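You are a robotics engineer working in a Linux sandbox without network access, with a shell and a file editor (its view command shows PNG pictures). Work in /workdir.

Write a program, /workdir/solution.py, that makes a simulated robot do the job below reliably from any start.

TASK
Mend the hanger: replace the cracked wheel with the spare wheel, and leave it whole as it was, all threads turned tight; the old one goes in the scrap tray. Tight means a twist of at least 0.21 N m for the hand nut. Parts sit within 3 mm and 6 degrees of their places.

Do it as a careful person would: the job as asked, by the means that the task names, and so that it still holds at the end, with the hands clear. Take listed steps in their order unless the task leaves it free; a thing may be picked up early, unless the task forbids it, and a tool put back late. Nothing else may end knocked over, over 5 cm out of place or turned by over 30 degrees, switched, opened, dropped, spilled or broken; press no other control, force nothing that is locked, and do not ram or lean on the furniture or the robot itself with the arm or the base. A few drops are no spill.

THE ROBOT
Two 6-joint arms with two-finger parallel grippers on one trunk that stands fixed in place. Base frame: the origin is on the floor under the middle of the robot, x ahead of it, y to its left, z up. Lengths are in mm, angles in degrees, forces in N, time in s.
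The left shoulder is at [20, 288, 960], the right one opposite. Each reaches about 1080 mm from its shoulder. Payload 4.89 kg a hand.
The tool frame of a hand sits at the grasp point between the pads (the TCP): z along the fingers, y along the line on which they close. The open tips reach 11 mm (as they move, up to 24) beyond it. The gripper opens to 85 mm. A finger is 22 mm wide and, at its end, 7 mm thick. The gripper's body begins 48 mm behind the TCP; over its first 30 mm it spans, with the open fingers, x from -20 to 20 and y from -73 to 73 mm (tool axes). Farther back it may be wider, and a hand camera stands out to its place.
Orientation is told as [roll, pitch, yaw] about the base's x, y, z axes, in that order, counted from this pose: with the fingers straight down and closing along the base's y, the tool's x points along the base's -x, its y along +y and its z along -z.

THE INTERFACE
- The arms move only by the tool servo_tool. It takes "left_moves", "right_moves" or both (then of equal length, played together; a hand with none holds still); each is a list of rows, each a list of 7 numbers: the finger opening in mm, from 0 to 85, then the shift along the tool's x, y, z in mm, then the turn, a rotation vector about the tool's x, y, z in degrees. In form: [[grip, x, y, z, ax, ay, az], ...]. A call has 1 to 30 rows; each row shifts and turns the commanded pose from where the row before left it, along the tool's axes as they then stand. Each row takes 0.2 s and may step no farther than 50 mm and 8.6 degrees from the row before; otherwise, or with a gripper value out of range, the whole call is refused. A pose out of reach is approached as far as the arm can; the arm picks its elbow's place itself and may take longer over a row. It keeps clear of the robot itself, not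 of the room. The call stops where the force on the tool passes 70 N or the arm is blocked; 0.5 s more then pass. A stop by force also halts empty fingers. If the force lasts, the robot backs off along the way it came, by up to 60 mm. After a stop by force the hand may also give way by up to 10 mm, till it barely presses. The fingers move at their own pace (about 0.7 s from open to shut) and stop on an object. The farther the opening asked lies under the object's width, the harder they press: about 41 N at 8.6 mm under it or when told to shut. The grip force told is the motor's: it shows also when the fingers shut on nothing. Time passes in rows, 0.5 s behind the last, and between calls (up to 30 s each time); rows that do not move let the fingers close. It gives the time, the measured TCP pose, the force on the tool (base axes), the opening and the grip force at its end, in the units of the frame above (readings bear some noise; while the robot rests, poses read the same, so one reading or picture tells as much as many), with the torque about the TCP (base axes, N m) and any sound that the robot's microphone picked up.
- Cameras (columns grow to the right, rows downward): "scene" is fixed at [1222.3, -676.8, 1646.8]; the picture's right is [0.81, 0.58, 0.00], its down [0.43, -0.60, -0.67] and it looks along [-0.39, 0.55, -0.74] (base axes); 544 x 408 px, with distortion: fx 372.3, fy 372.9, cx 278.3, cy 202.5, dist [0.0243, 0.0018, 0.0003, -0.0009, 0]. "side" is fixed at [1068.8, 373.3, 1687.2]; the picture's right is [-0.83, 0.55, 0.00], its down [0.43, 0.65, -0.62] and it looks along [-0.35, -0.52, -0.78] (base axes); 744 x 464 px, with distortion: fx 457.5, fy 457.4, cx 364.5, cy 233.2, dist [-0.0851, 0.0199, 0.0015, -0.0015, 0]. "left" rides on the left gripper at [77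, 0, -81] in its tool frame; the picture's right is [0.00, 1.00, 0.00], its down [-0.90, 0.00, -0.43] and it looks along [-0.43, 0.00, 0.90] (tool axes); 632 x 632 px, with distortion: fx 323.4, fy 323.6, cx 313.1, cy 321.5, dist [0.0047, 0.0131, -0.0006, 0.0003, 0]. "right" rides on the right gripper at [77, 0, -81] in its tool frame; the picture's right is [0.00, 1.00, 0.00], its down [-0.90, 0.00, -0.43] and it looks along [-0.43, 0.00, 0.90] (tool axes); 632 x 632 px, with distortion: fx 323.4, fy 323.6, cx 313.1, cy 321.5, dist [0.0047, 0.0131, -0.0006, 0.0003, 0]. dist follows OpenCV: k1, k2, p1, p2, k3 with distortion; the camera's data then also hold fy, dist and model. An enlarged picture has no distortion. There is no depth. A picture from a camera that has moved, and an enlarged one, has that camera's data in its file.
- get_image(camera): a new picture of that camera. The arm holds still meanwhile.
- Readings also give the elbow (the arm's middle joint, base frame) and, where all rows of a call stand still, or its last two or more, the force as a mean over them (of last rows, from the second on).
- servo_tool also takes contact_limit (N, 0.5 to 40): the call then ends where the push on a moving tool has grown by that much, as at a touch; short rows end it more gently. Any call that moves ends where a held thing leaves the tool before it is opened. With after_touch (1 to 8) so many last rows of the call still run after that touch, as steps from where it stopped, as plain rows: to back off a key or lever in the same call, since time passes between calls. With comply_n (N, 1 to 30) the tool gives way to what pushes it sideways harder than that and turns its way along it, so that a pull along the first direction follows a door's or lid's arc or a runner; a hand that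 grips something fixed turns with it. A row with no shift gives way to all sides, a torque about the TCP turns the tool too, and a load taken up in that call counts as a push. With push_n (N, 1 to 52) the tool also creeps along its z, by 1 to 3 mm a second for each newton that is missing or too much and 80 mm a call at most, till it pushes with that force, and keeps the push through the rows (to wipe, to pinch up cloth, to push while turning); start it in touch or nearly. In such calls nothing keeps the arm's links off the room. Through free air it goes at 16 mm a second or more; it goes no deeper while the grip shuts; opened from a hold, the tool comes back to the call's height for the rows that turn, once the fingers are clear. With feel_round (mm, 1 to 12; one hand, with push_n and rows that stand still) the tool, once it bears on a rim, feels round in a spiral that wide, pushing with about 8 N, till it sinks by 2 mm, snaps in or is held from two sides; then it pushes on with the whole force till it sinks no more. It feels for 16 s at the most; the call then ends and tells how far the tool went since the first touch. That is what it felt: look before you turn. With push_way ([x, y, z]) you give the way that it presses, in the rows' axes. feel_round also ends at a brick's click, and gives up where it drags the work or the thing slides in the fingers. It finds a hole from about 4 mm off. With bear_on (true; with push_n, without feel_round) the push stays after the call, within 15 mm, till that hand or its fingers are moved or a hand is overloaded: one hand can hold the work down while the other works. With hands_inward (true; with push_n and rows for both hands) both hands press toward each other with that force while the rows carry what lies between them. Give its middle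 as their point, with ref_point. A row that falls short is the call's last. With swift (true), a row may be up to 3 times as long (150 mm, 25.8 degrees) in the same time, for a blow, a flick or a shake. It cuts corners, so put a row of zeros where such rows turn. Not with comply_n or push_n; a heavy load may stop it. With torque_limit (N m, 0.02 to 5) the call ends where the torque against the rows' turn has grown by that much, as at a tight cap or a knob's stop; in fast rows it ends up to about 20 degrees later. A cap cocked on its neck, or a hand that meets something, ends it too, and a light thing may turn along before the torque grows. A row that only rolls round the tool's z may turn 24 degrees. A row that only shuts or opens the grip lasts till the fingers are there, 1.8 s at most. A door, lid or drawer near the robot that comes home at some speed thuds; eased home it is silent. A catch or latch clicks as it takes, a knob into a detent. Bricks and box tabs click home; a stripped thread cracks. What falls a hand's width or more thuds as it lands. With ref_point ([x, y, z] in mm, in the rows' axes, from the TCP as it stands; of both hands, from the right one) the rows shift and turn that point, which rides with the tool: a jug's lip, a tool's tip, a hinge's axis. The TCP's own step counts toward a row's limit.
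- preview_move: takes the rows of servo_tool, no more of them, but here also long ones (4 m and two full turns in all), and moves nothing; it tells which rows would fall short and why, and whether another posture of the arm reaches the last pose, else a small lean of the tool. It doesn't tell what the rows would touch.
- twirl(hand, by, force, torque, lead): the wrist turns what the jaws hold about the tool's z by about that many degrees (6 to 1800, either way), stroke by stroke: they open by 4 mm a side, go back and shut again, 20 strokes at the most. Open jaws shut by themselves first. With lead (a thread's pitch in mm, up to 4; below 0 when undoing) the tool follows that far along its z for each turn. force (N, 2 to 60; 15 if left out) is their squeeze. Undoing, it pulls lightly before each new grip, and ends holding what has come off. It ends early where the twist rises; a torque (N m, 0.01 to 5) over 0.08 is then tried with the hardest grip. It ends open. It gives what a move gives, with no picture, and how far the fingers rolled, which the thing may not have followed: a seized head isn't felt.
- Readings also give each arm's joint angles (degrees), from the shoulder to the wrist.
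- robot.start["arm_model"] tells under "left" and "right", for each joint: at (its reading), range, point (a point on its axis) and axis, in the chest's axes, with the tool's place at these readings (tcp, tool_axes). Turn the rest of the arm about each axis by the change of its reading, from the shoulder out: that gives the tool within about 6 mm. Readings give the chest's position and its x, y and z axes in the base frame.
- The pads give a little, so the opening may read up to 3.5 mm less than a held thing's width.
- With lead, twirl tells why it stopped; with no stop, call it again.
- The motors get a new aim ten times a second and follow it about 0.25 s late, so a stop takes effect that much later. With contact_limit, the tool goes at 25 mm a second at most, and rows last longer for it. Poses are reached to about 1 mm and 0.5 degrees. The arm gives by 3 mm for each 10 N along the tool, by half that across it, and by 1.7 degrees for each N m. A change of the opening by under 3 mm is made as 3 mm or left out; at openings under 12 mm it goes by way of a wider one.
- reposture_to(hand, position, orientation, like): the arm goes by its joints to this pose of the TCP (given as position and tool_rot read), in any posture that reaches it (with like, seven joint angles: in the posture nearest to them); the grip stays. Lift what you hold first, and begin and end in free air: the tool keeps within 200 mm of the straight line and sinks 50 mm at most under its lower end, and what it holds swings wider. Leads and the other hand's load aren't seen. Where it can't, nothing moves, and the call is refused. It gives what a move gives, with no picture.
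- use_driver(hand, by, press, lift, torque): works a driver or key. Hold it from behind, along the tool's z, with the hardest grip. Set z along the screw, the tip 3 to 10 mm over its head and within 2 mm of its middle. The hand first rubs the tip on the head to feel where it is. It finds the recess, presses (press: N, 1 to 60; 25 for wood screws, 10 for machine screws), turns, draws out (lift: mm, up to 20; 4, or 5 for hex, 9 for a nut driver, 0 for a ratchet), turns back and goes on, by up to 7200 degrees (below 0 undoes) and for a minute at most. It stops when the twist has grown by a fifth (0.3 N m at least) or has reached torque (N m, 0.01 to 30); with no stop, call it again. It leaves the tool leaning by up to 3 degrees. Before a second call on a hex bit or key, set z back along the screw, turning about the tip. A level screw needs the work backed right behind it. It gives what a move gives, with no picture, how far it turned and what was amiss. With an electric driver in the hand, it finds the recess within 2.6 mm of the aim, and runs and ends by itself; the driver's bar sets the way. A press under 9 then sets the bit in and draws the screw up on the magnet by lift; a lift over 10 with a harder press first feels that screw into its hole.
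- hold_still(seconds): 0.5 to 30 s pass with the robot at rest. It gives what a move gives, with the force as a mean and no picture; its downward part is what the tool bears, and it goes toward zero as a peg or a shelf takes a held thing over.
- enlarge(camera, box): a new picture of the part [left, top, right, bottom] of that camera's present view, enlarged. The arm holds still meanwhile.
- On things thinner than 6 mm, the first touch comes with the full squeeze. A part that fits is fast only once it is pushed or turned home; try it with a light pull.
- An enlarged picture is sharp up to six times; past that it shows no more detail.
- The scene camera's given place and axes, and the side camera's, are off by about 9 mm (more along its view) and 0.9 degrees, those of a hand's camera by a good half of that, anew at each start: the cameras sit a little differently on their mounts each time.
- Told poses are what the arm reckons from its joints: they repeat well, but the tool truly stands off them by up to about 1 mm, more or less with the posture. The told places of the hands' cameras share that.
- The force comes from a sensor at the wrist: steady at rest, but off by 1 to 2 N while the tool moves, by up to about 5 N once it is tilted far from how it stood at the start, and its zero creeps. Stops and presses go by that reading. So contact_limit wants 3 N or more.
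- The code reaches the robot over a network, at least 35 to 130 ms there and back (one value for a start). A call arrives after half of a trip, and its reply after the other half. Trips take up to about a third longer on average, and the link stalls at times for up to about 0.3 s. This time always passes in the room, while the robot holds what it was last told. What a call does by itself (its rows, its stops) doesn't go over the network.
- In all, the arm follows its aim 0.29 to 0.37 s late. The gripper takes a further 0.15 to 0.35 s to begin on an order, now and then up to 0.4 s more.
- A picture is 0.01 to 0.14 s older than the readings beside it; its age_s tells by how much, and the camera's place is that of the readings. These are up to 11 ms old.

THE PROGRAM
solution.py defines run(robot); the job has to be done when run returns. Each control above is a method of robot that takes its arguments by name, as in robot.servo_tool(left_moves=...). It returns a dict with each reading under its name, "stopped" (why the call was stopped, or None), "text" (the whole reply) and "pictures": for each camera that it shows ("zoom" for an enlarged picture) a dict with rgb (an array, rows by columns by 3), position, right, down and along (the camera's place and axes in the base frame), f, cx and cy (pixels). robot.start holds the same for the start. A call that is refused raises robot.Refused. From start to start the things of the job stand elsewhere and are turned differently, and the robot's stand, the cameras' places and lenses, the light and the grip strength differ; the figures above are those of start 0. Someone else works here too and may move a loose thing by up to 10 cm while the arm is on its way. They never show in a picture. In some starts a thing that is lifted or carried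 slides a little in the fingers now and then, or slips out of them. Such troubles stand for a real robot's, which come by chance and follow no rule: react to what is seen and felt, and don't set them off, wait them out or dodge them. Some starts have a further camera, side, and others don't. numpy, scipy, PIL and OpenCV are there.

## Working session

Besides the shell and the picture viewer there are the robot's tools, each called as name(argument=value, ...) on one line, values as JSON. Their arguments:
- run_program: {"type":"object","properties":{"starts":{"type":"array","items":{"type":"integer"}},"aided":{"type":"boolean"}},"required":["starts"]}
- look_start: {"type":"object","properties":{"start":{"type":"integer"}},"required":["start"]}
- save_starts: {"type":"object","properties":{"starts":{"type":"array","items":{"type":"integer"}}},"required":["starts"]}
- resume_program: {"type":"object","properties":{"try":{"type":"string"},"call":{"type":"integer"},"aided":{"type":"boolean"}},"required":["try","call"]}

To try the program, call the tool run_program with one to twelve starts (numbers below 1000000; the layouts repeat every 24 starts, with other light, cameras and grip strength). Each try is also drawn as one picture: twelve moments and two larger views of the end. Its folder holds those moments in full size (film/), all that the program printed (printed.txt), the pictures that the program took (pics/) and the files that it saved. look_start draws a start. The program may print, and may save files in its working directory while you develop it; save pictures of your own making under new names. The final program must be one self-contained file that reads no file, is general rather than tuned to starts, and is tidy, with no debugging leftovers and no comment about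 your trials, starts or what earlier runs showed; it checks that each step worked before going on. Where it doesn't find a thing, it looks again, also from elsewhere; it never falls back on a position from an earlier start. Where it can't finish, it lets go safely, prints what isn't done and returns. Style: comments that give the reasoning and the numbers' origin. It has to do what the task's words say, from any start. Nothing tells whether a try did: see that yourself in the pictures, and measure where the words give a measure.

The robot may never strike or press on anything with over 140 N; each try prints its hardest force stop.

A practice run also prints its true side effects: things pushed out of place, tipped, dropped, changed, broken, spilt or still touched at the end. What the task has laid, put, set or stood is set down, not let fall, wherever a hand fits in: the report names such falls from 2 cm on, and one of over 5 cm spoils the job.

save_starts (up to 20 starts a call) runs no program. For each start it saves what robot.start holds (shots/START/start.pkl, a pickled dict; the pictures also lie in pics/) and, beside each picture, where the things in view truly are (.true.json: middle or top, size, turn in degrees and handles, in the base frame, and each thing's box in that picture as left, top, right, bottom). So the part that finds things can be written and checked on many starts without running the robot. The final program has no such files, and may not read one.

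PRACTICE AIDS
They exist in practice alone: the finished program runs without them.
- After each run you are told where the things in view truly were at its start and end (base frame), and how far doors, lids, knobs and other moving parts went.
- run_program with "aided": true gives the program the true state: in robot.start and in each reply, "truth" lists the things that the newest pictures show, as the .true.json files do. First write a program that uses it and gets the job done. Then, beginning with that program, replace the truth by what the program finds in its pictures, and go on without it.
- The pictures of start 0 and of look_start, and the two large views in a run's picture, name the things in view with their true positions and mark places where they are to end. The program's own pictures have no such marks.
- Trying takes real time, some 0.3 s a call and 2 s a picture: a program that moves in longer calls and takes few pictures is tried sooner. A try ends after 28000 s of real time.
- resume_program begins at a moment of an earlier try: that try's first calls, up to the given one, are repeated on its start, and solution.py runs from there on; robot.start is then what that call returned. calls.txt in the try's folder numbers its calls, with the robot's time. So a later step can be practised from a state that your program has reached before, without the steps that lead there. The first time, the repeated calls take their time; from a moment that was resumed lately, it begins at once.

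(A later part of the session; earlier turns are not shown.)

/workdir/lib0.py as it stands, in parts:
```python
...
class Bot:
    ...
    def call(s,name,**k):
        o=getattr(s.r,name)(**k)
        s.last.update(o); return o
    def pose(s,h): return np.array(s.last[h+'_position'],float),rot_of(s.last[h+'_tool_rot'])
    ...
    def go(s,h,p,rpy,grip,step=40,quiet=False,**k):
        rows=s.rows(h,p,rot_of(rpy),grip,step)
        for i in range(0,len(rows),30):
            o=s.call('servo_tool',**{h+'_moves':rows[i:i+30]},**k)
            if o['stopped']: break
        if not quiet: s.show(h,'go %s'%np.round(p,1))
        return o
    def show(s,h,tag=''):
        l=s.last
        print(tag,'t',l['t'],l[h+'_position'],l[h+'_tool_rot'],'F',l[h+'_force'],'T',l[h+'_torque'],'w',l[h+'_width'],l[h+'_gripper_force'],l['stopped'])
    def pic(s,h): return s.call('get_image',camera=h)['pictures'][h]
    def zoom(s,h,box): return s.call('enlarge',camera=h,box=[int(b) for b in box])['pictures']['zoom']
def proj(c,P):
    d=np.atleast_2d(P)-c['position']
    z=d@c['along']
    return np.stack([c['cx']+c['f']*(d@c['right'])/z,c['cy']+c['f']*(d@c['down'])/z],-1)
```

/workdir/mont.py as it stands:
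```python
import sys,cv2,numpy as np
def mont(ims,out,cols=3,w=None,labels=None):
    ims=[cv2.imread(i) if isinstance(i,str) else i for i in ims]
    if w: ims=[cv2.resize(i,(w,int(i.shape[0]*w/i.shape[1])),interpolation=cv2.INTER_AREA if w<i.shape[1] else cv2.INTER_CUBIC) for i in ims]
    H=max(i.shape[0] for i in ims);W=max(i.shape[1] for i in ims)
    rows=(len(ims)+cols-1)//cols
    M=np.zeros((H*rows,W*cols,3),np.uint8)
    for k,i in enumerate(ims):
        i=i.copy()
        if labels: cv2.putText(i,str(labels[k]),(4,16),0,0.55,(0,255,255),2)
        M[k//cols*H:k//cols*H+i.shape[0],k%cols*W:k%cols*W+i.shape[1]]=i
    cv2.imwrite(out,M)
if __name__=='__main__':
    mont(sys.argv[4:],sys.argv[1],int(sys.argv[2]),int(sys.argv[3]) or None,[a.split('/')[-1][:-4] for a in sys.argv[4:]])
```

View /tmp/a.png

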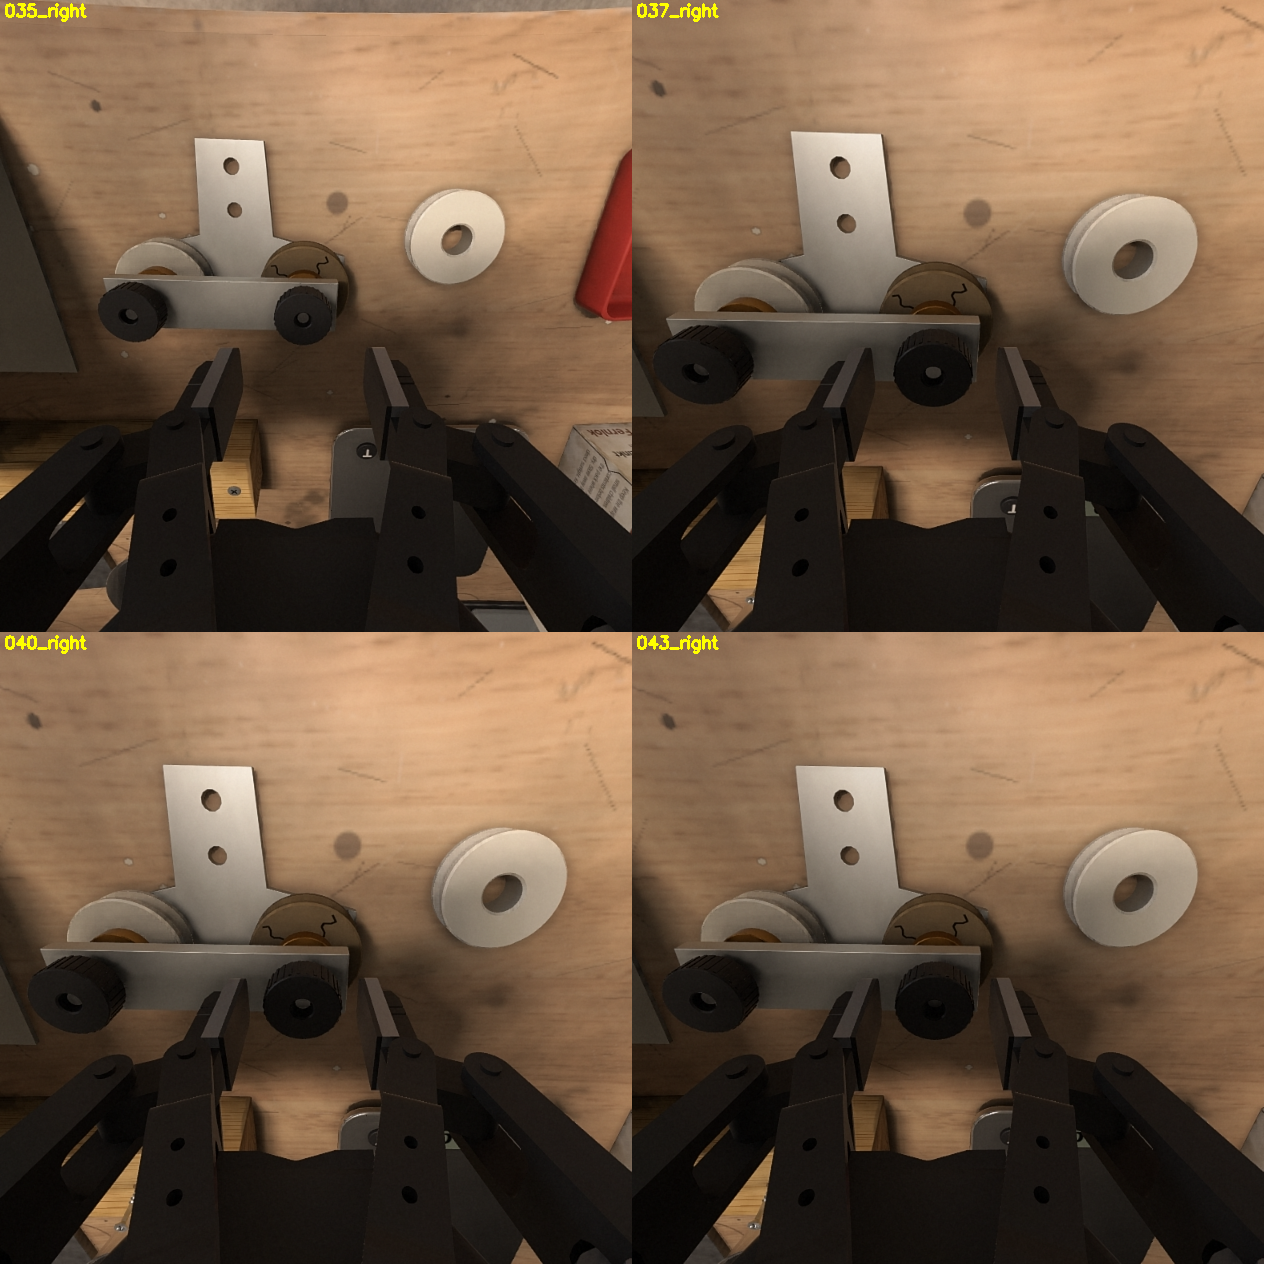

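```bash
cd /workdir; cat >> lib0.py <<'E'
def _fine(s,h,p,rpy,grip,tol=0.25,**k):
    s.go(h,p,rpy,grip,quiet=True,**k)
    for i in range(3):
        if np.linalg.norm(s.pose(h)[0]-p)<tol: break
        s.go(h,p,rpy,grip,quiet=True)
    s.show(h,'fine%d %s'%(i,np.round(p,1)))
Bot.fine=_fine
def _grip(s,h,w):
    s.call('servo_tool',**{h+'_moves':[[w,0,0,0,0,0,0]]*2}); s.show(h,'grip %s'%w)
Bot.grip=_grip
def _look(s,h,P,rad):
    c=s.pic(h)
    u=proj(c,P)[0]; r=rad*c['f']/np.linalg.norm(np.array(P)-c['position'])
    return s.zoom(h,[max(0,u[0]-r),max(0,u[1]-r),min(631,u[0]+r),min(631,u[1]+r)])
Bot.look=_look
def extra(o): return {k:v for k,v in o.items() if not k.startswith(('left','right','chest','text','truth','pictures'))}
import builtins
_log=open('log.txt','w')
def print(*a): builtins.print(*a,file=_log,flush=True)
E
cat lib0.py > solution.py; cat >> solution.py <<'E'
def run(robot):
    b=Bot(robot)
    h='right'; Z=[0,0,0]
    def tr(*n): print([(t['name'],t['centre'],t['yaw'],t['tilt']) for t in b.last['truth'] if t['name'] in n])
    for N,park in (([831,-58],[720,-30]),([830,-148],[720,-170])):
        if N[1]<-100:
            b.go(h,[*N,980],Z,50); b.fine(h,[*N,939],Z,50)
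        for i in range(3):
            o=b.call('twirl',hand=h,by=-1800,force=20,lead=-1.25)
            print(extra(o)); b.show(h); b.pic(h); tr('hand nut','hanger frame')
            if o['stopped']: break
        p=b.pose(h)[0]
        b.go(h,p+[0,0,25],Z,20)
        b.look(h,[*N,930],25)
        b.go(h,[*park,975],Z,20)
        b.go(h,[*park,895],Z,20)
        b.go(h,[*park,880],Z,20,step=1,contact_limit=4)
        b.grip(h,45)
        b.go(h,[*park,980],Z,45)
    b.fine(h,[830,-103,960],Z,45)
    b.look(h,[831,-58,915],25)
    b.look(h,[831,-103,905],70)
    b.go(h,[830,-103,960],[0,0,89],45)
    b.fine(h,[830,-103.5,922],[0,0,89],45)
    b.grip(h,20)
    b.go(h,[830,-103.5,960],[0,0,89],20,step=4)
    b.pic(h)
    b.go(h,[740,-260+160,970],[0,0,89],20)
    b.pic(h); tr('side plate','hanger frame')
E
```

```text
(no output)
```

resume_program(try="004_start0", call=33, aided=true)

```text
start 0: the program ran to its end; ended at 498 s after 48 calls; force stops 0; side effects: hanger cheek is still touched; picture: runs/005_start0/film.png
truly, at the start (base frame, mm): hanger frame middle [796.0, -103.0, 892.0], turned -91.0 degrees; spare wheel middle [799.0, 37.0, 869.0], turned 69.0 degrees; bronze bush middle [831.0, -58.0, 881.0], turned -91.0 degrees; wheel middle [829.0, -148.0, 877.0], turned -91.0 degrees; bronze bush middle [829.0, -148.0, 881.0], turned -91.0 degrees; side plate middle [830.0, -103.0, 907.0], turned -91.0 degrees; hand nut middle [831.0, -58.0, 920.0], turned -91.0 degrees; hand nut middle [829.0, -148.0, 920.0], turned -91.0 degrees; cracked wheel middle [831.0, -58.0, 877.0], turned -91.0 degrees; scrap tray top [796.0, 186.0, 864.0], turned -87.0 degrees; scrap tray middle [796.0, 186.0, 874.0], turned -87.0 degrees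; door hanger leaflet middle [807.0, -447.0, 993.0], turned -91.0 degrees
truly, at the end (base frame, mm): hanger frame middle [797.0, -103.0, 892.0], turned -91.0 degrees; spare wheel middle [799.0, 37.0, 869.0], turned 69.0 degrees; bronze bush middle [831.0, -58.0, 881.0], turned -91.0 degrees; black collar middle [830.0, -58.0, 899.0], turned -90.0 degrees; wheel middle [830.0, -148.0, 877.0], turned -91.0 degrees; bronze bush middle [830.0, -148.0, 881.0], turned -90.0 degrees; black collar middle [830.0, -148.0, 899.0], turned -90.0 degrees; side plate middle [740.0, -99.0, 955.0], turned -91.0 degrees; hand nut middle [721.0, -30.0, 868.0], turned -94.0 degrees; hand nut middle [720.0, -170.0, 868.0], turned -92.0 degrees; cracked wheel middle [831.0, -58.0, 877.0], turned -90.0 degrees; scrap tray top [796.0, 186.0, 864.0], turned -87.0 degrees; left started screw middle [995.0, -170.0, 917.0], slid to 0.0 (shut 0.0, open 22.0); kitchen scale tare button middle [979.0, -5.0, 879.0], slid to -0.0 (shut 0.0, open 2.0); scrap tray middle [796.0, 186.0, 874.0], turned -87.0 degrees; right started screw middle [995.0, -310.0, 917.0], slid to 0.0 (shut 0.0, open 22.0)
truly, parts that move: left started screw slides from 0 (shut) to 22 (open) mm: 0 at the start, 0 to 0 on the way, 0 at the end; kitchen scale tare button slides from 0 (shut) to 2 (open) mm: -0 at the start, -0 to -0 on the way, -0 at the end; right started screw slides from 0 (shut) to 22 (open) mm: 0 at the start, 0 to 0 on the way, 0 at the end; left workbench drawer slides from 0 (shut) to 515 (open) mm: 0 at the start, 0 to 0 on the way, 0 at the end
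```

```bash
cd /workdir; R=runs/005_start0; ls $R $R/pics | tr '\n' ' '; cat $(find $R -name log.txt) | cut -c1-260; python3 mont.py /tmp/a.png 3 0 $(ls $R/pics/*zoom.png) $(ls $R/pics/*right.png | tail -2)
```

```text
runs/005_start0: calls.txt film film.png log.txt pics printed.txt solution.py  runs/005_start0/pics: 044_right.json 044_right.png 047_right.json 047_right.png 050_right.json 050_right.png 052_right.json 052_right.png 053_zoom.json 053_zoom.png 066_right.json 066_right.png 069_right.json 069_right.png 072_right.json 072_right.png 074_right.json 074_right.png 075_zoom.json 075_zoom.png 085_right.json 085_right.png 086_zoom.json 086_zoom.png 087_right.json 087_right.png 088_zoom.json 088_zoom.png 097_right.json 097_right.png 099_right.json 099_right.png {'stopped': None, 't': 198.0, 'fingers rolled': -890.0, 'strokes': 6}
 t 198.0 [830.3, -58.5, 946.0] [-0.1, 0.5, 170.4] F [0.2, -0.2, -0.3] T [0.06, 0.03, 0.01] w 44.7 0.1 None
[('hanger frame', [797.0, -103.0, 892.0], -91.0, 0), ('hand nut', [831.0, -58.0, 925.0], 78.0, 0), ('hand nut', [830.0, -148.0, 920.0], -91.0, 0)]
{'stopped': 'it has come off its thread and is still held', 't': 258.6, 'fingers rolled': -720.0, 'strokes': 5}
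 t 258.6 [830.9, -58.9, 954.8] [-1.0, 0.2, 170.5] F [0.2, 0.2, -0.2] T [-0.01, 0.03, -0.01] w 30.0 40.8 it has come off its thread and is still held
[('hanger frame', [797.0, -103.0, 892.0], -90.0, 0), ('hand nut', [831.0, -58.0, 933.0], 77.0, 1), ('hand nut', [830.0, -148.0, 920.0], -90.0, 0)]
go [830.9 -58.9 979.8] t 263.7 [830.7, -58.8, 979.1] [0.2, 0.1, 0.2] F [0.7, 0.2, -0.2] T [0.0, 0.11, 0.0] w 30.0 41.2 None
go [720 -30 975] t 265.1 [719.9, -30.4, 974.6] [-0.2, -0.1, 0.2] F [0.5, -0.6, -0.3] T [0.12, 0.08, 0.02] w 30.0 41.3 None
go [720 -30 895] t 266.1 [720.1, -29.9, 894.7] [-0.2, -0.1, -0.2] F [0.9, 0.2, 0.1] T [-0.01, 0.14, 0.0] w 30.0 40.8 None
go [720 -30 880] t 268.3 [720.1, -30.0, 890.4] [-0.2, -0.1, -0.2] F [0.6, 0.1, 0.7] T [0.03, 0.1, 0.02] w 30.0 40.5 stopped in row 8 (right hand): the force on the tool changed by as much as was asked; the commanded pose now lies on the row's line, as far alon
grip 45 t 269.8 [720.2, -30.0, 890.3] [-0.2, -0.1, -0.2] F [0.7, -0.2, 0.1] T [0.08, 0.1, 0.01] w 44.7 0.1 None
go [720 -30 980] t 271.0 [719.6, -30.1, 980.6] [0.2, 0.2, -0.2] F [0.4, -0.3, -0.5] T [0.06, 0.08, 0.0] w 44.7 0.2 None
go [ 830 -148  980] t 272.6 [831.2, -147.6, 980.1] [-0.1, 0.1, 0.2] F [0.0, 0.3, 0.7] T [0.01, 0.04, 0.0] w 49.6 0.1 None
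fine2 [ 830 -148  939] t 275.3 [829.9, -148.0, 938.9] [0.3, 0.3, 0.2] F [0.1, 0.2, -0.6] T [-0.03, 0.01, 0.01] w 49.6 0.1 None
{'stopped': None, 't': 344.0, 'fingers rolled': -880.0, 'strokes': 6}
 t 344.0 [829.9, -148.0, 942.4] [0.1, -0.2, 160.2] F [1.5, 0.0, 0.1] T [0.05, 0.23, 0.0] w 44.7 0.2 None
[('hanger frame', [797.0, -103.0, 892.0], -90.0, 0), ('hand nut', [721.0, -30.0, 868.0], -94.0, 0), ('hand nut', [830.0, -148.0, 923.0], 69.0, 0)]
{'stopped': None, 't': 408.1, 'fingers rolled': -720.0, 'strokes': 5}
 t 408.1 [830.4, -148.2, 945.0] [-0.2, 0.4, 160.4] F [0.6, 0.5, -0.2] T [-0.06, 0.1, -0.01] w 44.7 0.0 None
[('hanger frame', [797.0, -103.0, 892.0], -90.0, 0), ('hand nut', [721.0, -30.0, 868.0], -94.0, 0), ('hand nut', [830.0, -148.0, 925.0], 69.0, 0)]
{'stopped': 'it has come off its thread and is still held', 't': 469.1, 'fingers rolled': -720.0, 'strokes': 5}
 t 469.1 [829.3, -148.3, 953.1] [0.1, 0.1, 160.1] F [0.2, 1.1, -0.9] T [-0.14, 0.07, -0.02] w 30.0 40.6 it has come off its thread and is still held
[('hanger frame', [797.0, -103.0, 892.0], -91.0, 0), ('hand nut', [721.0, -30.0, 868.0], -94.0, 0), ('hand nut', [830.0, -148.0, 932.0], 68.0, 1)]
go [ 829.3 -148.3  978.1] t 474.0 [829.6, -148.4, 978.9] [-0.1, 0.2, 0.3] F [0.5, -0.1, -0.4] T [0.01, 0.06, -0.01] w 30.0 41.2 None
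go [ 720 -170  975] t 475.3 [719.6, -169.7, 973.9] [0.1, -0.1, -0.1] F [1.3, 0.3, -0.4] T [0.01, 0.21, 0.01] w 30.0 40.4 None
go [ 720 -170  895] t 476.4 [720.3, -170.1, 896.1] [0.1, -0.1, -0.1] F [0.0, 0.5, 0.2] T [-0.07, 0.03, 0.0] w 30.0 40.5 None
go [ 720 -170  880] t 479.2 [720.0, -170.3, 889.2] [0.1, -0.1, -0.1] F [0.5, -0.3, -0.2] T [0.1, 0.1, 0.0] w 30.0 40.7 stopped in row 12 (right hand): the force on the tool changed by as much as was asked; the commanded pose now lies on the row's line, as far 
grip 45 t 480.7 [720.0, -170.3, 889.2] [0.1, -0.1, -0.1] F [0.6, -0.5, -0.4] T [0.1, 0.09, 0.0] w 44.7 0.1 None
go [ 720 -170  980] t 481.9 [720.5, -169.5, 980.3] [-0.2, 0.4, 0.4] F [0.1, 0.3, 0.0] T [-0.04, 0.03, -0.02] w 44.7 0.0 None
fine2 [ 830 -103  960] t 485.8 [829.0, -102.2, 960.7] [0.1, 0.0, 0.0] F [0.7, -0.2, -0.2] T [0.07, 0.12, -0.02] w 44.7 0.2 None
go [ 830 -103  960] t 489.1 [830.4, -103.5, 959.8] [0.2, -0.2, 88.9] F [0.4, 0.0, -0.4] T [0.02, 0.08, -0.02] w 44.7 0.1 None
fine2 [ 830.  -103.5  922. ] t 492.5 [829.6, -103.8, 922.3] [-0.1, 0.0, 89.3] F [0.2, 0.5, -0.4] T [-0.05, 0.05, 0.02] w 44.7 0.1 None
grip 20 t 494.2 [829.6, -103.8, 922.4] [-0.1, 0.0, 89.3] F [0.3, 0.1, 0.0] T [0.01, 0.07, 0.03] w 30.0 38.6 None
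go [ 830.  -103.5  960. ] t 496.8 [829.9, -103.7, 960.2] [-0.1, 0.0, 88.8] F [0.2, -0.3, -1.8] T [0.08, 0.07, -0.01] w 30.0 38.5 None
go [ 740 -100  970] t 498.1 [739.5, -99.6, 969.3] [-0.1, 0.0, 88.8] F [0.9, 0.3, -2.8] T [-0.03, 0.14, 0.0] w 30.0 38.6 None
[('hanger frame', [797.0, -103.0, 892.0], -91.0, 0), ('side plate', [740.0, -99.0, 955.0], -91.0, 0)]
```

View /tmp/a.png

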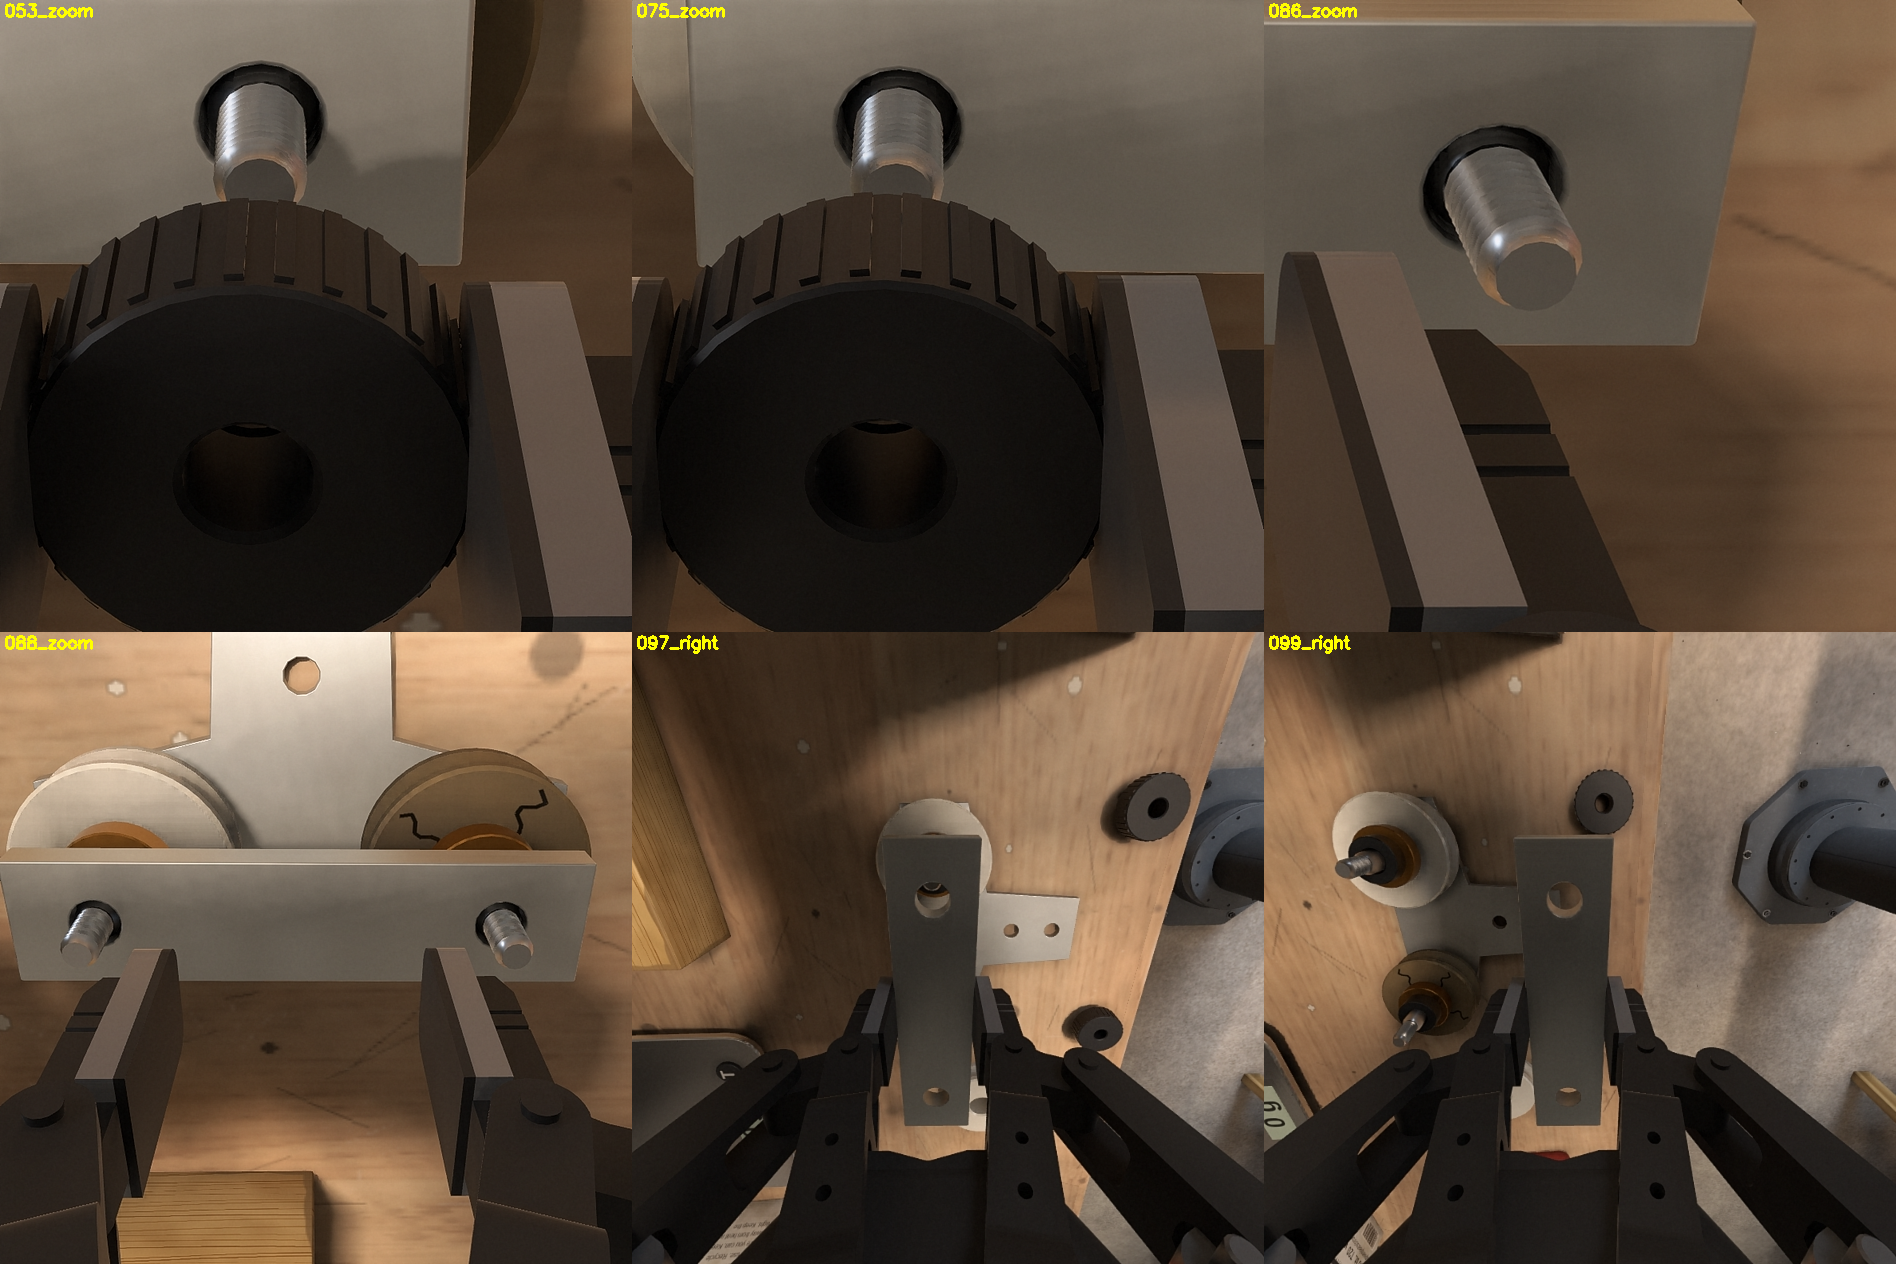

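```bash
cd /workdir; tail -2 runs/005_start0/calls.txt; cat lib0.py > solution.py; cat >> solution.py <<'E'
def run(robot):
    b=Bot(robot)
    h='right'; Z=[0,0,0]; Y=[0,0,89]
    def tr(*n): print([(t['name'],t['centre'],t['yaw'],t['tilt']) for t in b.last['truth'] if t['name'] in n])
    b.go(h,[735,60,970],Y,20)
    b.go(h,[735,60,890],Y,20)
    b.go(h,[735,60,880],Y,20,step=1,contact_limit=4)
    b.grip(h,40)
    b.go(h,[735,60,980],Y,40)
    N=[830.7,-58.3]
    for z,w,park in ((920,22,[760,-45]),(911,30,[760,-160])):
        b.go(h,[*N,980],Z,45)
        b.look(h,[*N,905],30)
        b.fine(h,[*N,z],Z,45)
        b.grip(h,w-9)
        b.go(h,[*N,990],Z,w-9,step=5)
        b.look(h,[*N,965],30)
        b.look(h,[*N,905],30)
        b.go(h,[*park,990],Z,w-9)
        zz=z-34 if w==22 else z-8
        b.go(h,[*park,zz+5],Z,w-9)
        b.go(h,[*park,zz-5],Z,w-9,step=1,contact_limit=4)
        b.grip(h,45)
        b.go(h,[*park,950],Z,45)
        b.look(h,[*park,870],25)
        b.go(h,[*park,980],Z,45)
    b.go(h,[*N,980],Y,75)
    b.look(h,[*N,890],40)
    b.fine(h,[*N,889],Y,72)
    b.grip(h,49)
    b.go(h,[*N,970],Y,49,step=5)
    b.pic(h)
    b.go(h,[740,130,950],Y,49)
    b.go(h,[900,-100,950],[0,0,0],49) if 0 else None
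    b.go(h,[760,-60,1000],Z,49)
    b.look(h,[*N,890],40)
    b.go(h,[830,-80,1000],Z,49)
    b.look(h,[*N,890],40)
    b.look(h,[800,-103,870],90)
    tr('cracked wheel','bronze bush','black collar','side plate','hanger frame')
E
```

```text
80 498.1 s servo_tool
81 498.1 s get_image
```

resume_program(try="005_start0", call=81, aided=true)

```text
start 0: the program ran to its end; ended at 568 s after 66 calls; force stops 0; side effects: hanger worn is still touched; picture: runs/006_start0/film.png
truly, at the start (base frame, mm): hanger frame middle [796.0, -103.0, 892.0], turned -91.0 degrees; spare wheel middle [799.0, 37.0, 869.0], turned 69.0 degrees; bronze bush middle [831.0, -58.0, 881.0], turned -91.0 degrees; wheel middle [829.0, -148.0, 877.0], turned -91.0 degrees; bronze bush middle [829.0, -148.0, 881.0], turned -91.0 degrees; side plate middle [830.0, -103.0, 907.0], turned -91.0 degrees; hand nut middle [831.0, -58.0, 920.0], turned -91.0 degrees; hand nut middle [829.0, -148.0, 920.0], turned -91.0 degrees; cracked wheel middle [831.0, -58.0, 877.0], turned -91.0 degrees; scrap tray top [796.0, 186.0, 864.0], turned -87.0 degrees; scrap tray middle [796.0, 186.0, 874.0], turned -87.0 degrees; door hanger leaflet middle [807.0, -447.0, 993.0], turned -91.0 degrees
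truly, at the end (base frame, mm): hanger frame middle [797.0, -103.0, 892.0], turned -91.0 degrees; spare wheel middle [799.0, 37.0, 869.0], turned 69.0 degrees; bronze bush middle [759.0, -161.0, 873.0], turned -91.0 degrees; black collar middle [759.0, -45.0, 864.0], turned -91.0 degrees; wheel middle [830.0, -148.0, 877.0], turned -91.0 degrees; bronze bush middle [830.0, -148.0, 881.0], turned -91.0 degrees; black collar middle [830.0, -148.0, 899.0], turned -91.0 degrees; side plate middle [735.0, 61.0, 864.0], turned -91.0 degrees; hand nut middle [721.0, -30.0, 868.0], turned -94.0 degrees; hand nut middle [720.0, -170.0, 868.0], turned -92.0 degrees; cracked wheel middle [831.0, -80.0, 988.0], turned -179.0 degrees; scrap tray top [796.0, 186.0, 864.0], turned -87.0 degrees; left started screw middle [995.0, -170.0, 917.0], slid to 0.0 (shut 0.0, open 22.0); kitchen scale tare button middle [979.0, -5.0, 879.0], slid to -0.0 (shut 0.0, open 2.0); right started screw middle [995.0, -310.0, 917.0], slid to 0.0 (shut 0.0, open 22.0); kitchen scale middle [1065.0, 50.0, 869.0], turned -90.0 degrees
truly, parts that move: kitchen scale tare button slides from 0 (shut) to 2 (open) mm: -0 at the start, -0 to -0 on the way, -0 at the end; left started screw slides from 0 (shut) to 22 (open) mm: 0 at the start, 0 to 0 on the way, 0 at the end; left workbench drawer slides from 0 (shut) to 515 (open) mm: 0 at the start, 0 to 0 on the way, 0 at the end; right started screw slides from 0 (shut) to 22 (open) mm: 0 at the start, 0 to 0 on the way, 0 at the end; middle started screw slides from 0 (shut) to 22 (open) mm: 0 at the start, 0 to 0 on the way, 0 at the end
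```

```bash
cd /workdir; R=runs/006_start0; grep -E "grip|stopped" $R/log.txt | cut -c1-140; python3 mont.py /tmp/a.png 4 480 $(ls $R/pics/*zoom.png)
```

```text
go [735  60 880] t 503.9 [735.7, 60.8, 882.9] [0.1, 0.0, 89.3] F [-0.2, 0.1, -2.8] T [0.01, -0.03, -0.01] w 30.0 38.2 stopped in row 11 (rig
grip 40 t 505.5 [735.1, 60.2, 883.1] [0.1, 0.0, 89.3] F [-0.1, 0.2, 0.1] T [0.0, -0.02, 0.0] w 39.9 0.0 None
grip 13 t 515.6 [831.4, -58.7, 920.2] [0.2, 0.2, 0.0] F [0.1, 0.9, -0.1] T [0.03, 0.07, 0.0] w 22.1 39.5 None
go [760 -45 881] t 524.0 [759.7, -45.4, 885.9] [-0.2, 0.0, -0.1] F [0.2, 0.1, 0.8] T [-0.02, 0.09, 0.01] w 22.1 40.1 stopped in row 9 (right
grip 45 t 525.5 [759.7, -45.4, 885.8] [-0.2, 0.1, -0.1] F [0.5, -0.1, 0.1] T [0.02, 0.11, 0.01] w 44.7 0.0 None
grip 21 t 533.8 [830.6, -58.3, 911.4] [-0.1, 0.0, 0.1] F [0.4, 0.4, 0.1] T [-0.04, 0.05, 0.03] w 30.0 33.6 None
go [ 760 -160  898] t 544.8 [759.5, -160.5, 903.7] [0.1, -0.1, 0.1] F [0.5, 0.7, -0.2] T [-0.07, 0.08, 0.0] w 30.0 32.9 stopped in row 10 (r
grip 45 t 546.2 [759.6, -160.5, 903.7] [-0.2, 0.3, 0.1] F [0.5, 0.8, -0.4] T [-0.07, 0.1, -0.01] w 44.7 0.0 None
grip 49 t 557.7 [830.3, -58.8, 888.5] [0.1, 0.0, 88.8] F [0.0, 0.2, -0.3] T [-0.01, 0.02, 0.02] w 58.0 40.5 None
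```

View /tmp/a.png

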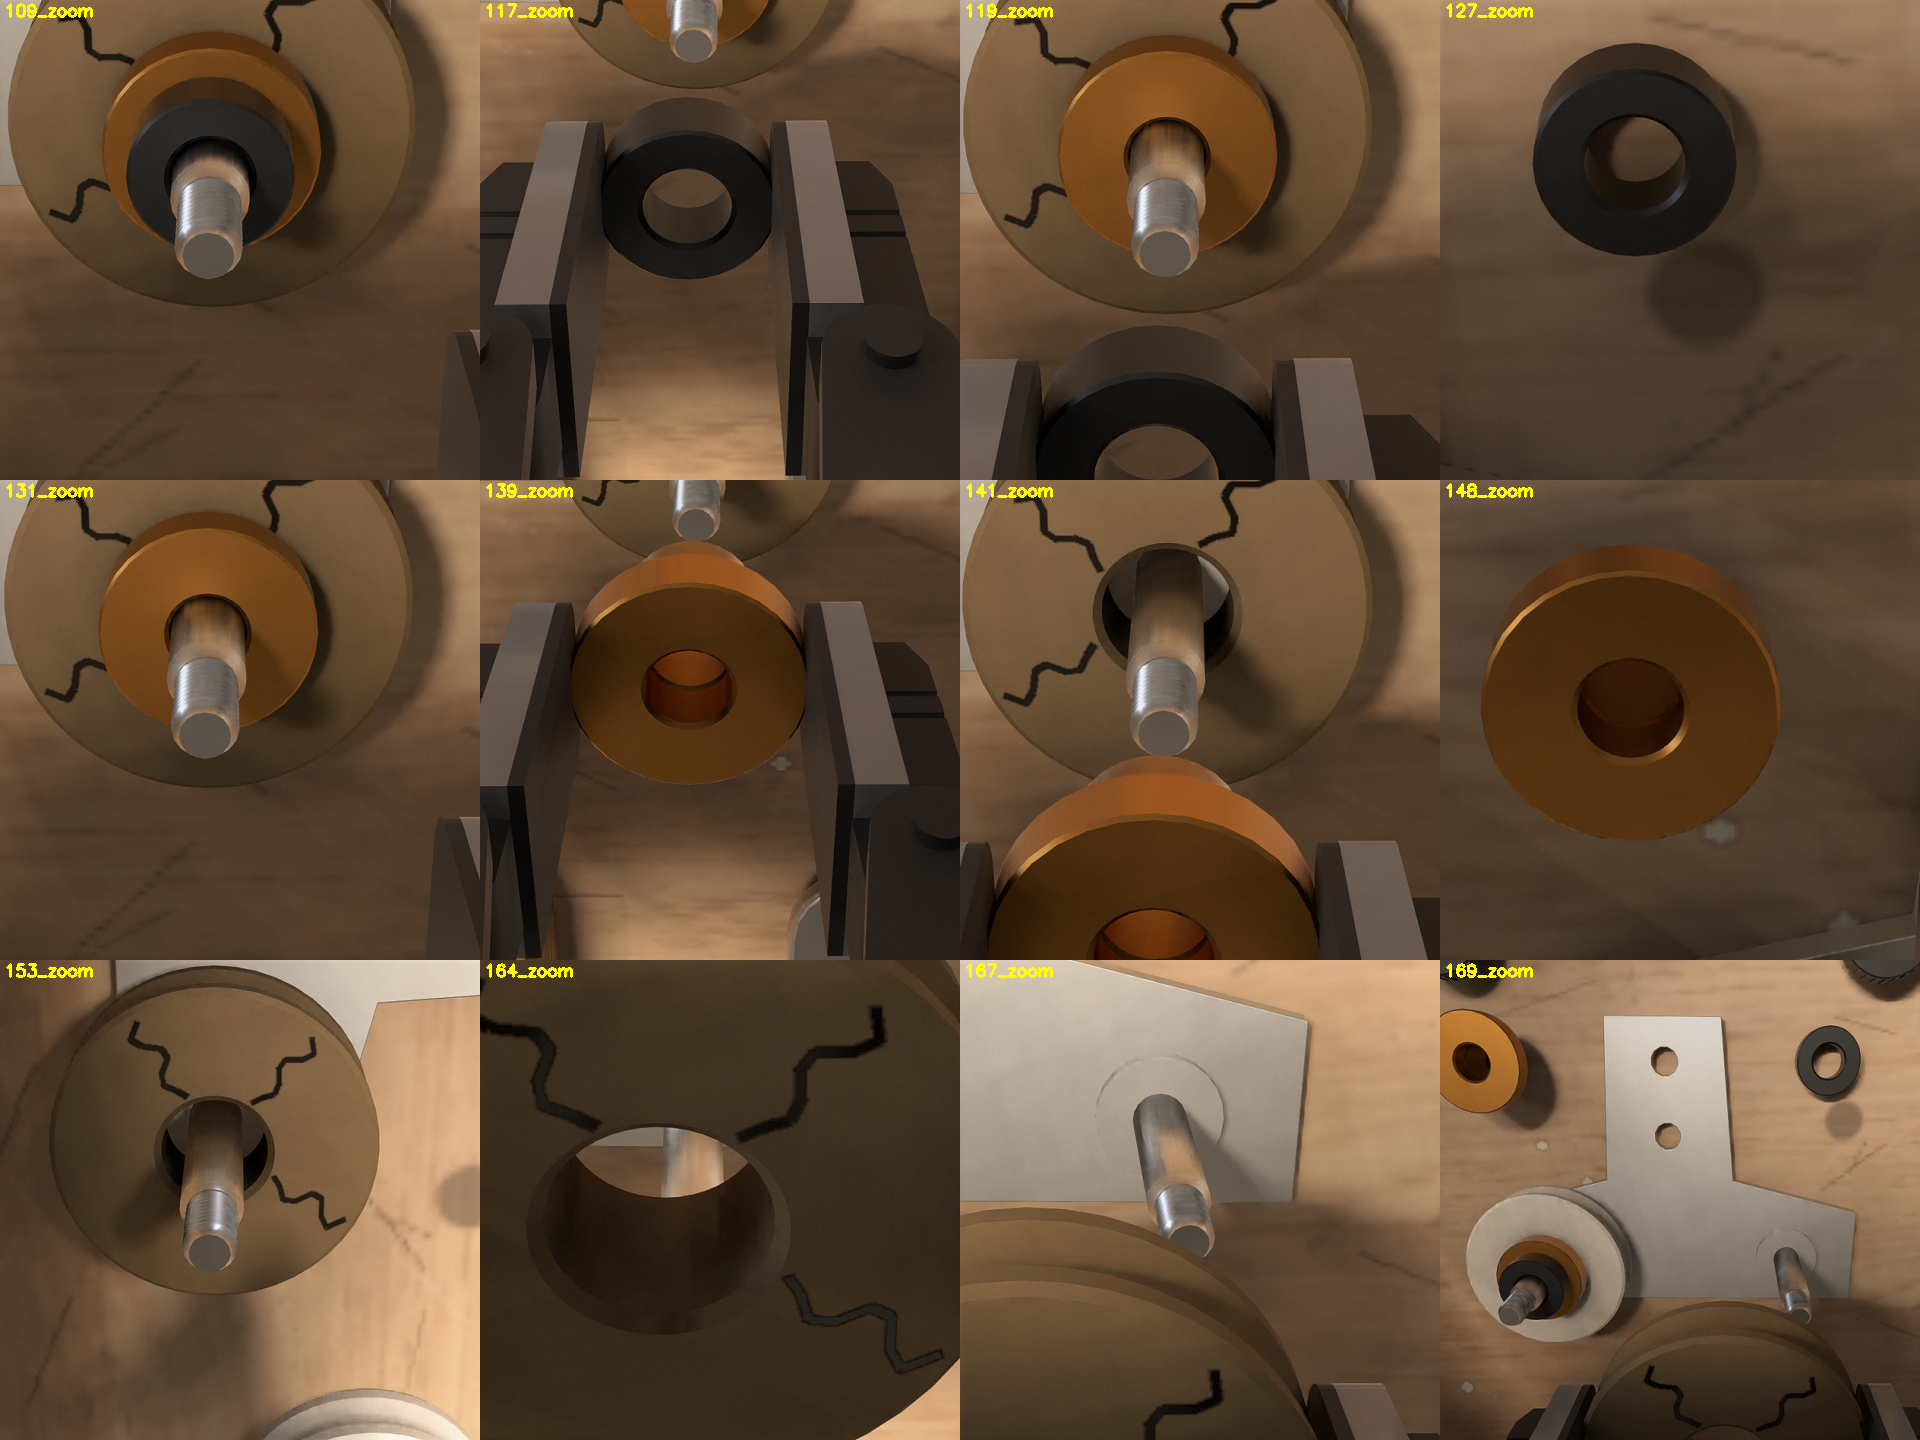

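```bash
cd /workdir; sed -n 34,42p runs/005_start0/calls.txt; cat lib0.py > solution.py; cat >> solution.py <<'E'
def run(robot):
    b=Bot(robot)
    h='right'; Z=[0,0,0]; Y=[0,0,89]
    def tr(*n): print([(t['name'],t['centre'],t['yaw'],t['tilt']) for t in b.last['truth'] if t['name'] in n])
    N=[830.7,-58.3]
    b.fine(h,[*N,960],[0,0,150],20)
    b.go(h,[*N,940],[0,0,150],20,step=1,contact_limit=5)
    b.pic(h); tr('hand nut','hanger frame')
    for k in range(10):
        o=b.call('servo_tool',right_moves=[[20,0,0,1.25/30,0,0,12]]*25,torque_limit=0.3)
        b.show(h,'turn'); print(o["right joints allow a turn about the tool's z of"]); b.pic(h); tr('hand nut','hanger frame')
        if o['stopped']: break
        b.grip(h,40)
        z=b.pose(h)[0][2]
        o=b.call('servo_tool',right_moves=[[40,0,0,0,0,0,-20]]*15)
        b.show(h,'back')
        b.fine(h,[*N,z],[0,0,150],40)
        b.grip(h,20)
    for k in range(10):
        o=b.call('servo_tool',right_moves=[[20,0,0,0,0,0,1.5],[20,0,0,0,0,0,0],[20,0,0,0,0,0,0]])
        b.show(h,'turn')
        if abs(o['right_torque'][2])>.5: break
    b.pic(h); tr('hand nut','hanger frame')
E
```

```text
34 198.0 s twirl
35 198.1 s get_image
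36 258.6 s twirl
37 258.7 s get_image
38 263.7 s servo_tool
39 263.8 s get_image
40 263.8 s enlarge
41 265.1 s servo_tool
42 266.1 s servo_tool
```

resume_program(try="005_start0", call=39, aided=true)

```text
start 0: the program ran to its end; ended at 448 s after 100 calls; force stops 0; side effects: hanger nut a is still touched; picture: runs/007_start0/film.png
truly, at the start (base frame, mm): hanger frame middle [796.0, -103.0, 892.0], turned -91.0 degrees; spare wheel middle [799.0, 37.0, 869.0], turned 69.0 degrees; bronze bush middle [831.0, -58.0, 881.0], turned -91.0 degrees; wheel middle [829.0, -148.0, 877.0], turned -91.0 degrees; bronze bush middle [829.0, -148.0, 881.0], turned -91.0 degrees; side plate middle [830.0, -103.0, 907.0], turned -91.0 degrees; hand nut middle [831.0, -58.0, 920.0], turned -91.0 degrees; hand nut middle [829.0, -148.0, 920.0], turned -91.0 degrees; cracked wheel middle [831.0, -58.0, 877.0], turned -91.0 degrees; scrap tray top [796.0, 186.0, 864.0], turned -87.0 degrees; scrap tray middle [796.0, 186.0, 874.0], turned -87.0 degrees; door hanger leaflet middle [807.0, -447.0, 993.0], turned -91.0 degrees
truly, at the end (base frame, mm): hanger frame middle [797.0, -102.0, 892.0], turned -91.0 degrees; spare wheel middle [799.0, 37.0, 869.0], turned 69.0 degrees; bronze bush middle [832.0, -58.0, 881.0], turned -91.0 degrees; black collar middle [832.0, -58.0, 899.0], turned -91.0 degrees; wheel middle [830.0, -148.0, 877.0], turned -91.0 degrees; bronze bush middle [830.0, -148.0, 881.0], turned -91.0 degrees; black collar middle [830.0, -148.0, 899.0], turned -91.0 degrees; side plate middle [831.0, -103.0, 907.0], turned -91.0 degrees; hand nut middle [832.0, -58.0, 920.0], turned 39.0 degrees; hand nut middle [830.0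, -148.0, 920.0], turned -91.0 degrees; cracked wheel middle [832.0, -58.0, 877.0], turned -91.0 degrees; scrap tray top [796.0, 186.0, 864.0], turned -87.0 degrees; kitchen scale tare button middle [979.0, -5.0, 879.0], slid to -0.0 (shut 0.0, open 2.0); left started screw middle [995.0, -170.0, 917.0], slid to 0.0 (shut 0.0, open 22.0); scrap tray middle [796.0, 186.0, 874.0], turned -87.0 degrees; kitchen scale middle [1065.0, 50.0, 869.0], turned -90.0 degrees
truly, parts that move: kitchen scale tare button slides from 0 (shut) to 2 (open) mm: -0 at the start, -0 to -0 on the way, -0 at the end; left started screw slides from 0 (shut) to 22 (open) mm: 0 at the start, 0 to 0 on the way, 0 at the end
```

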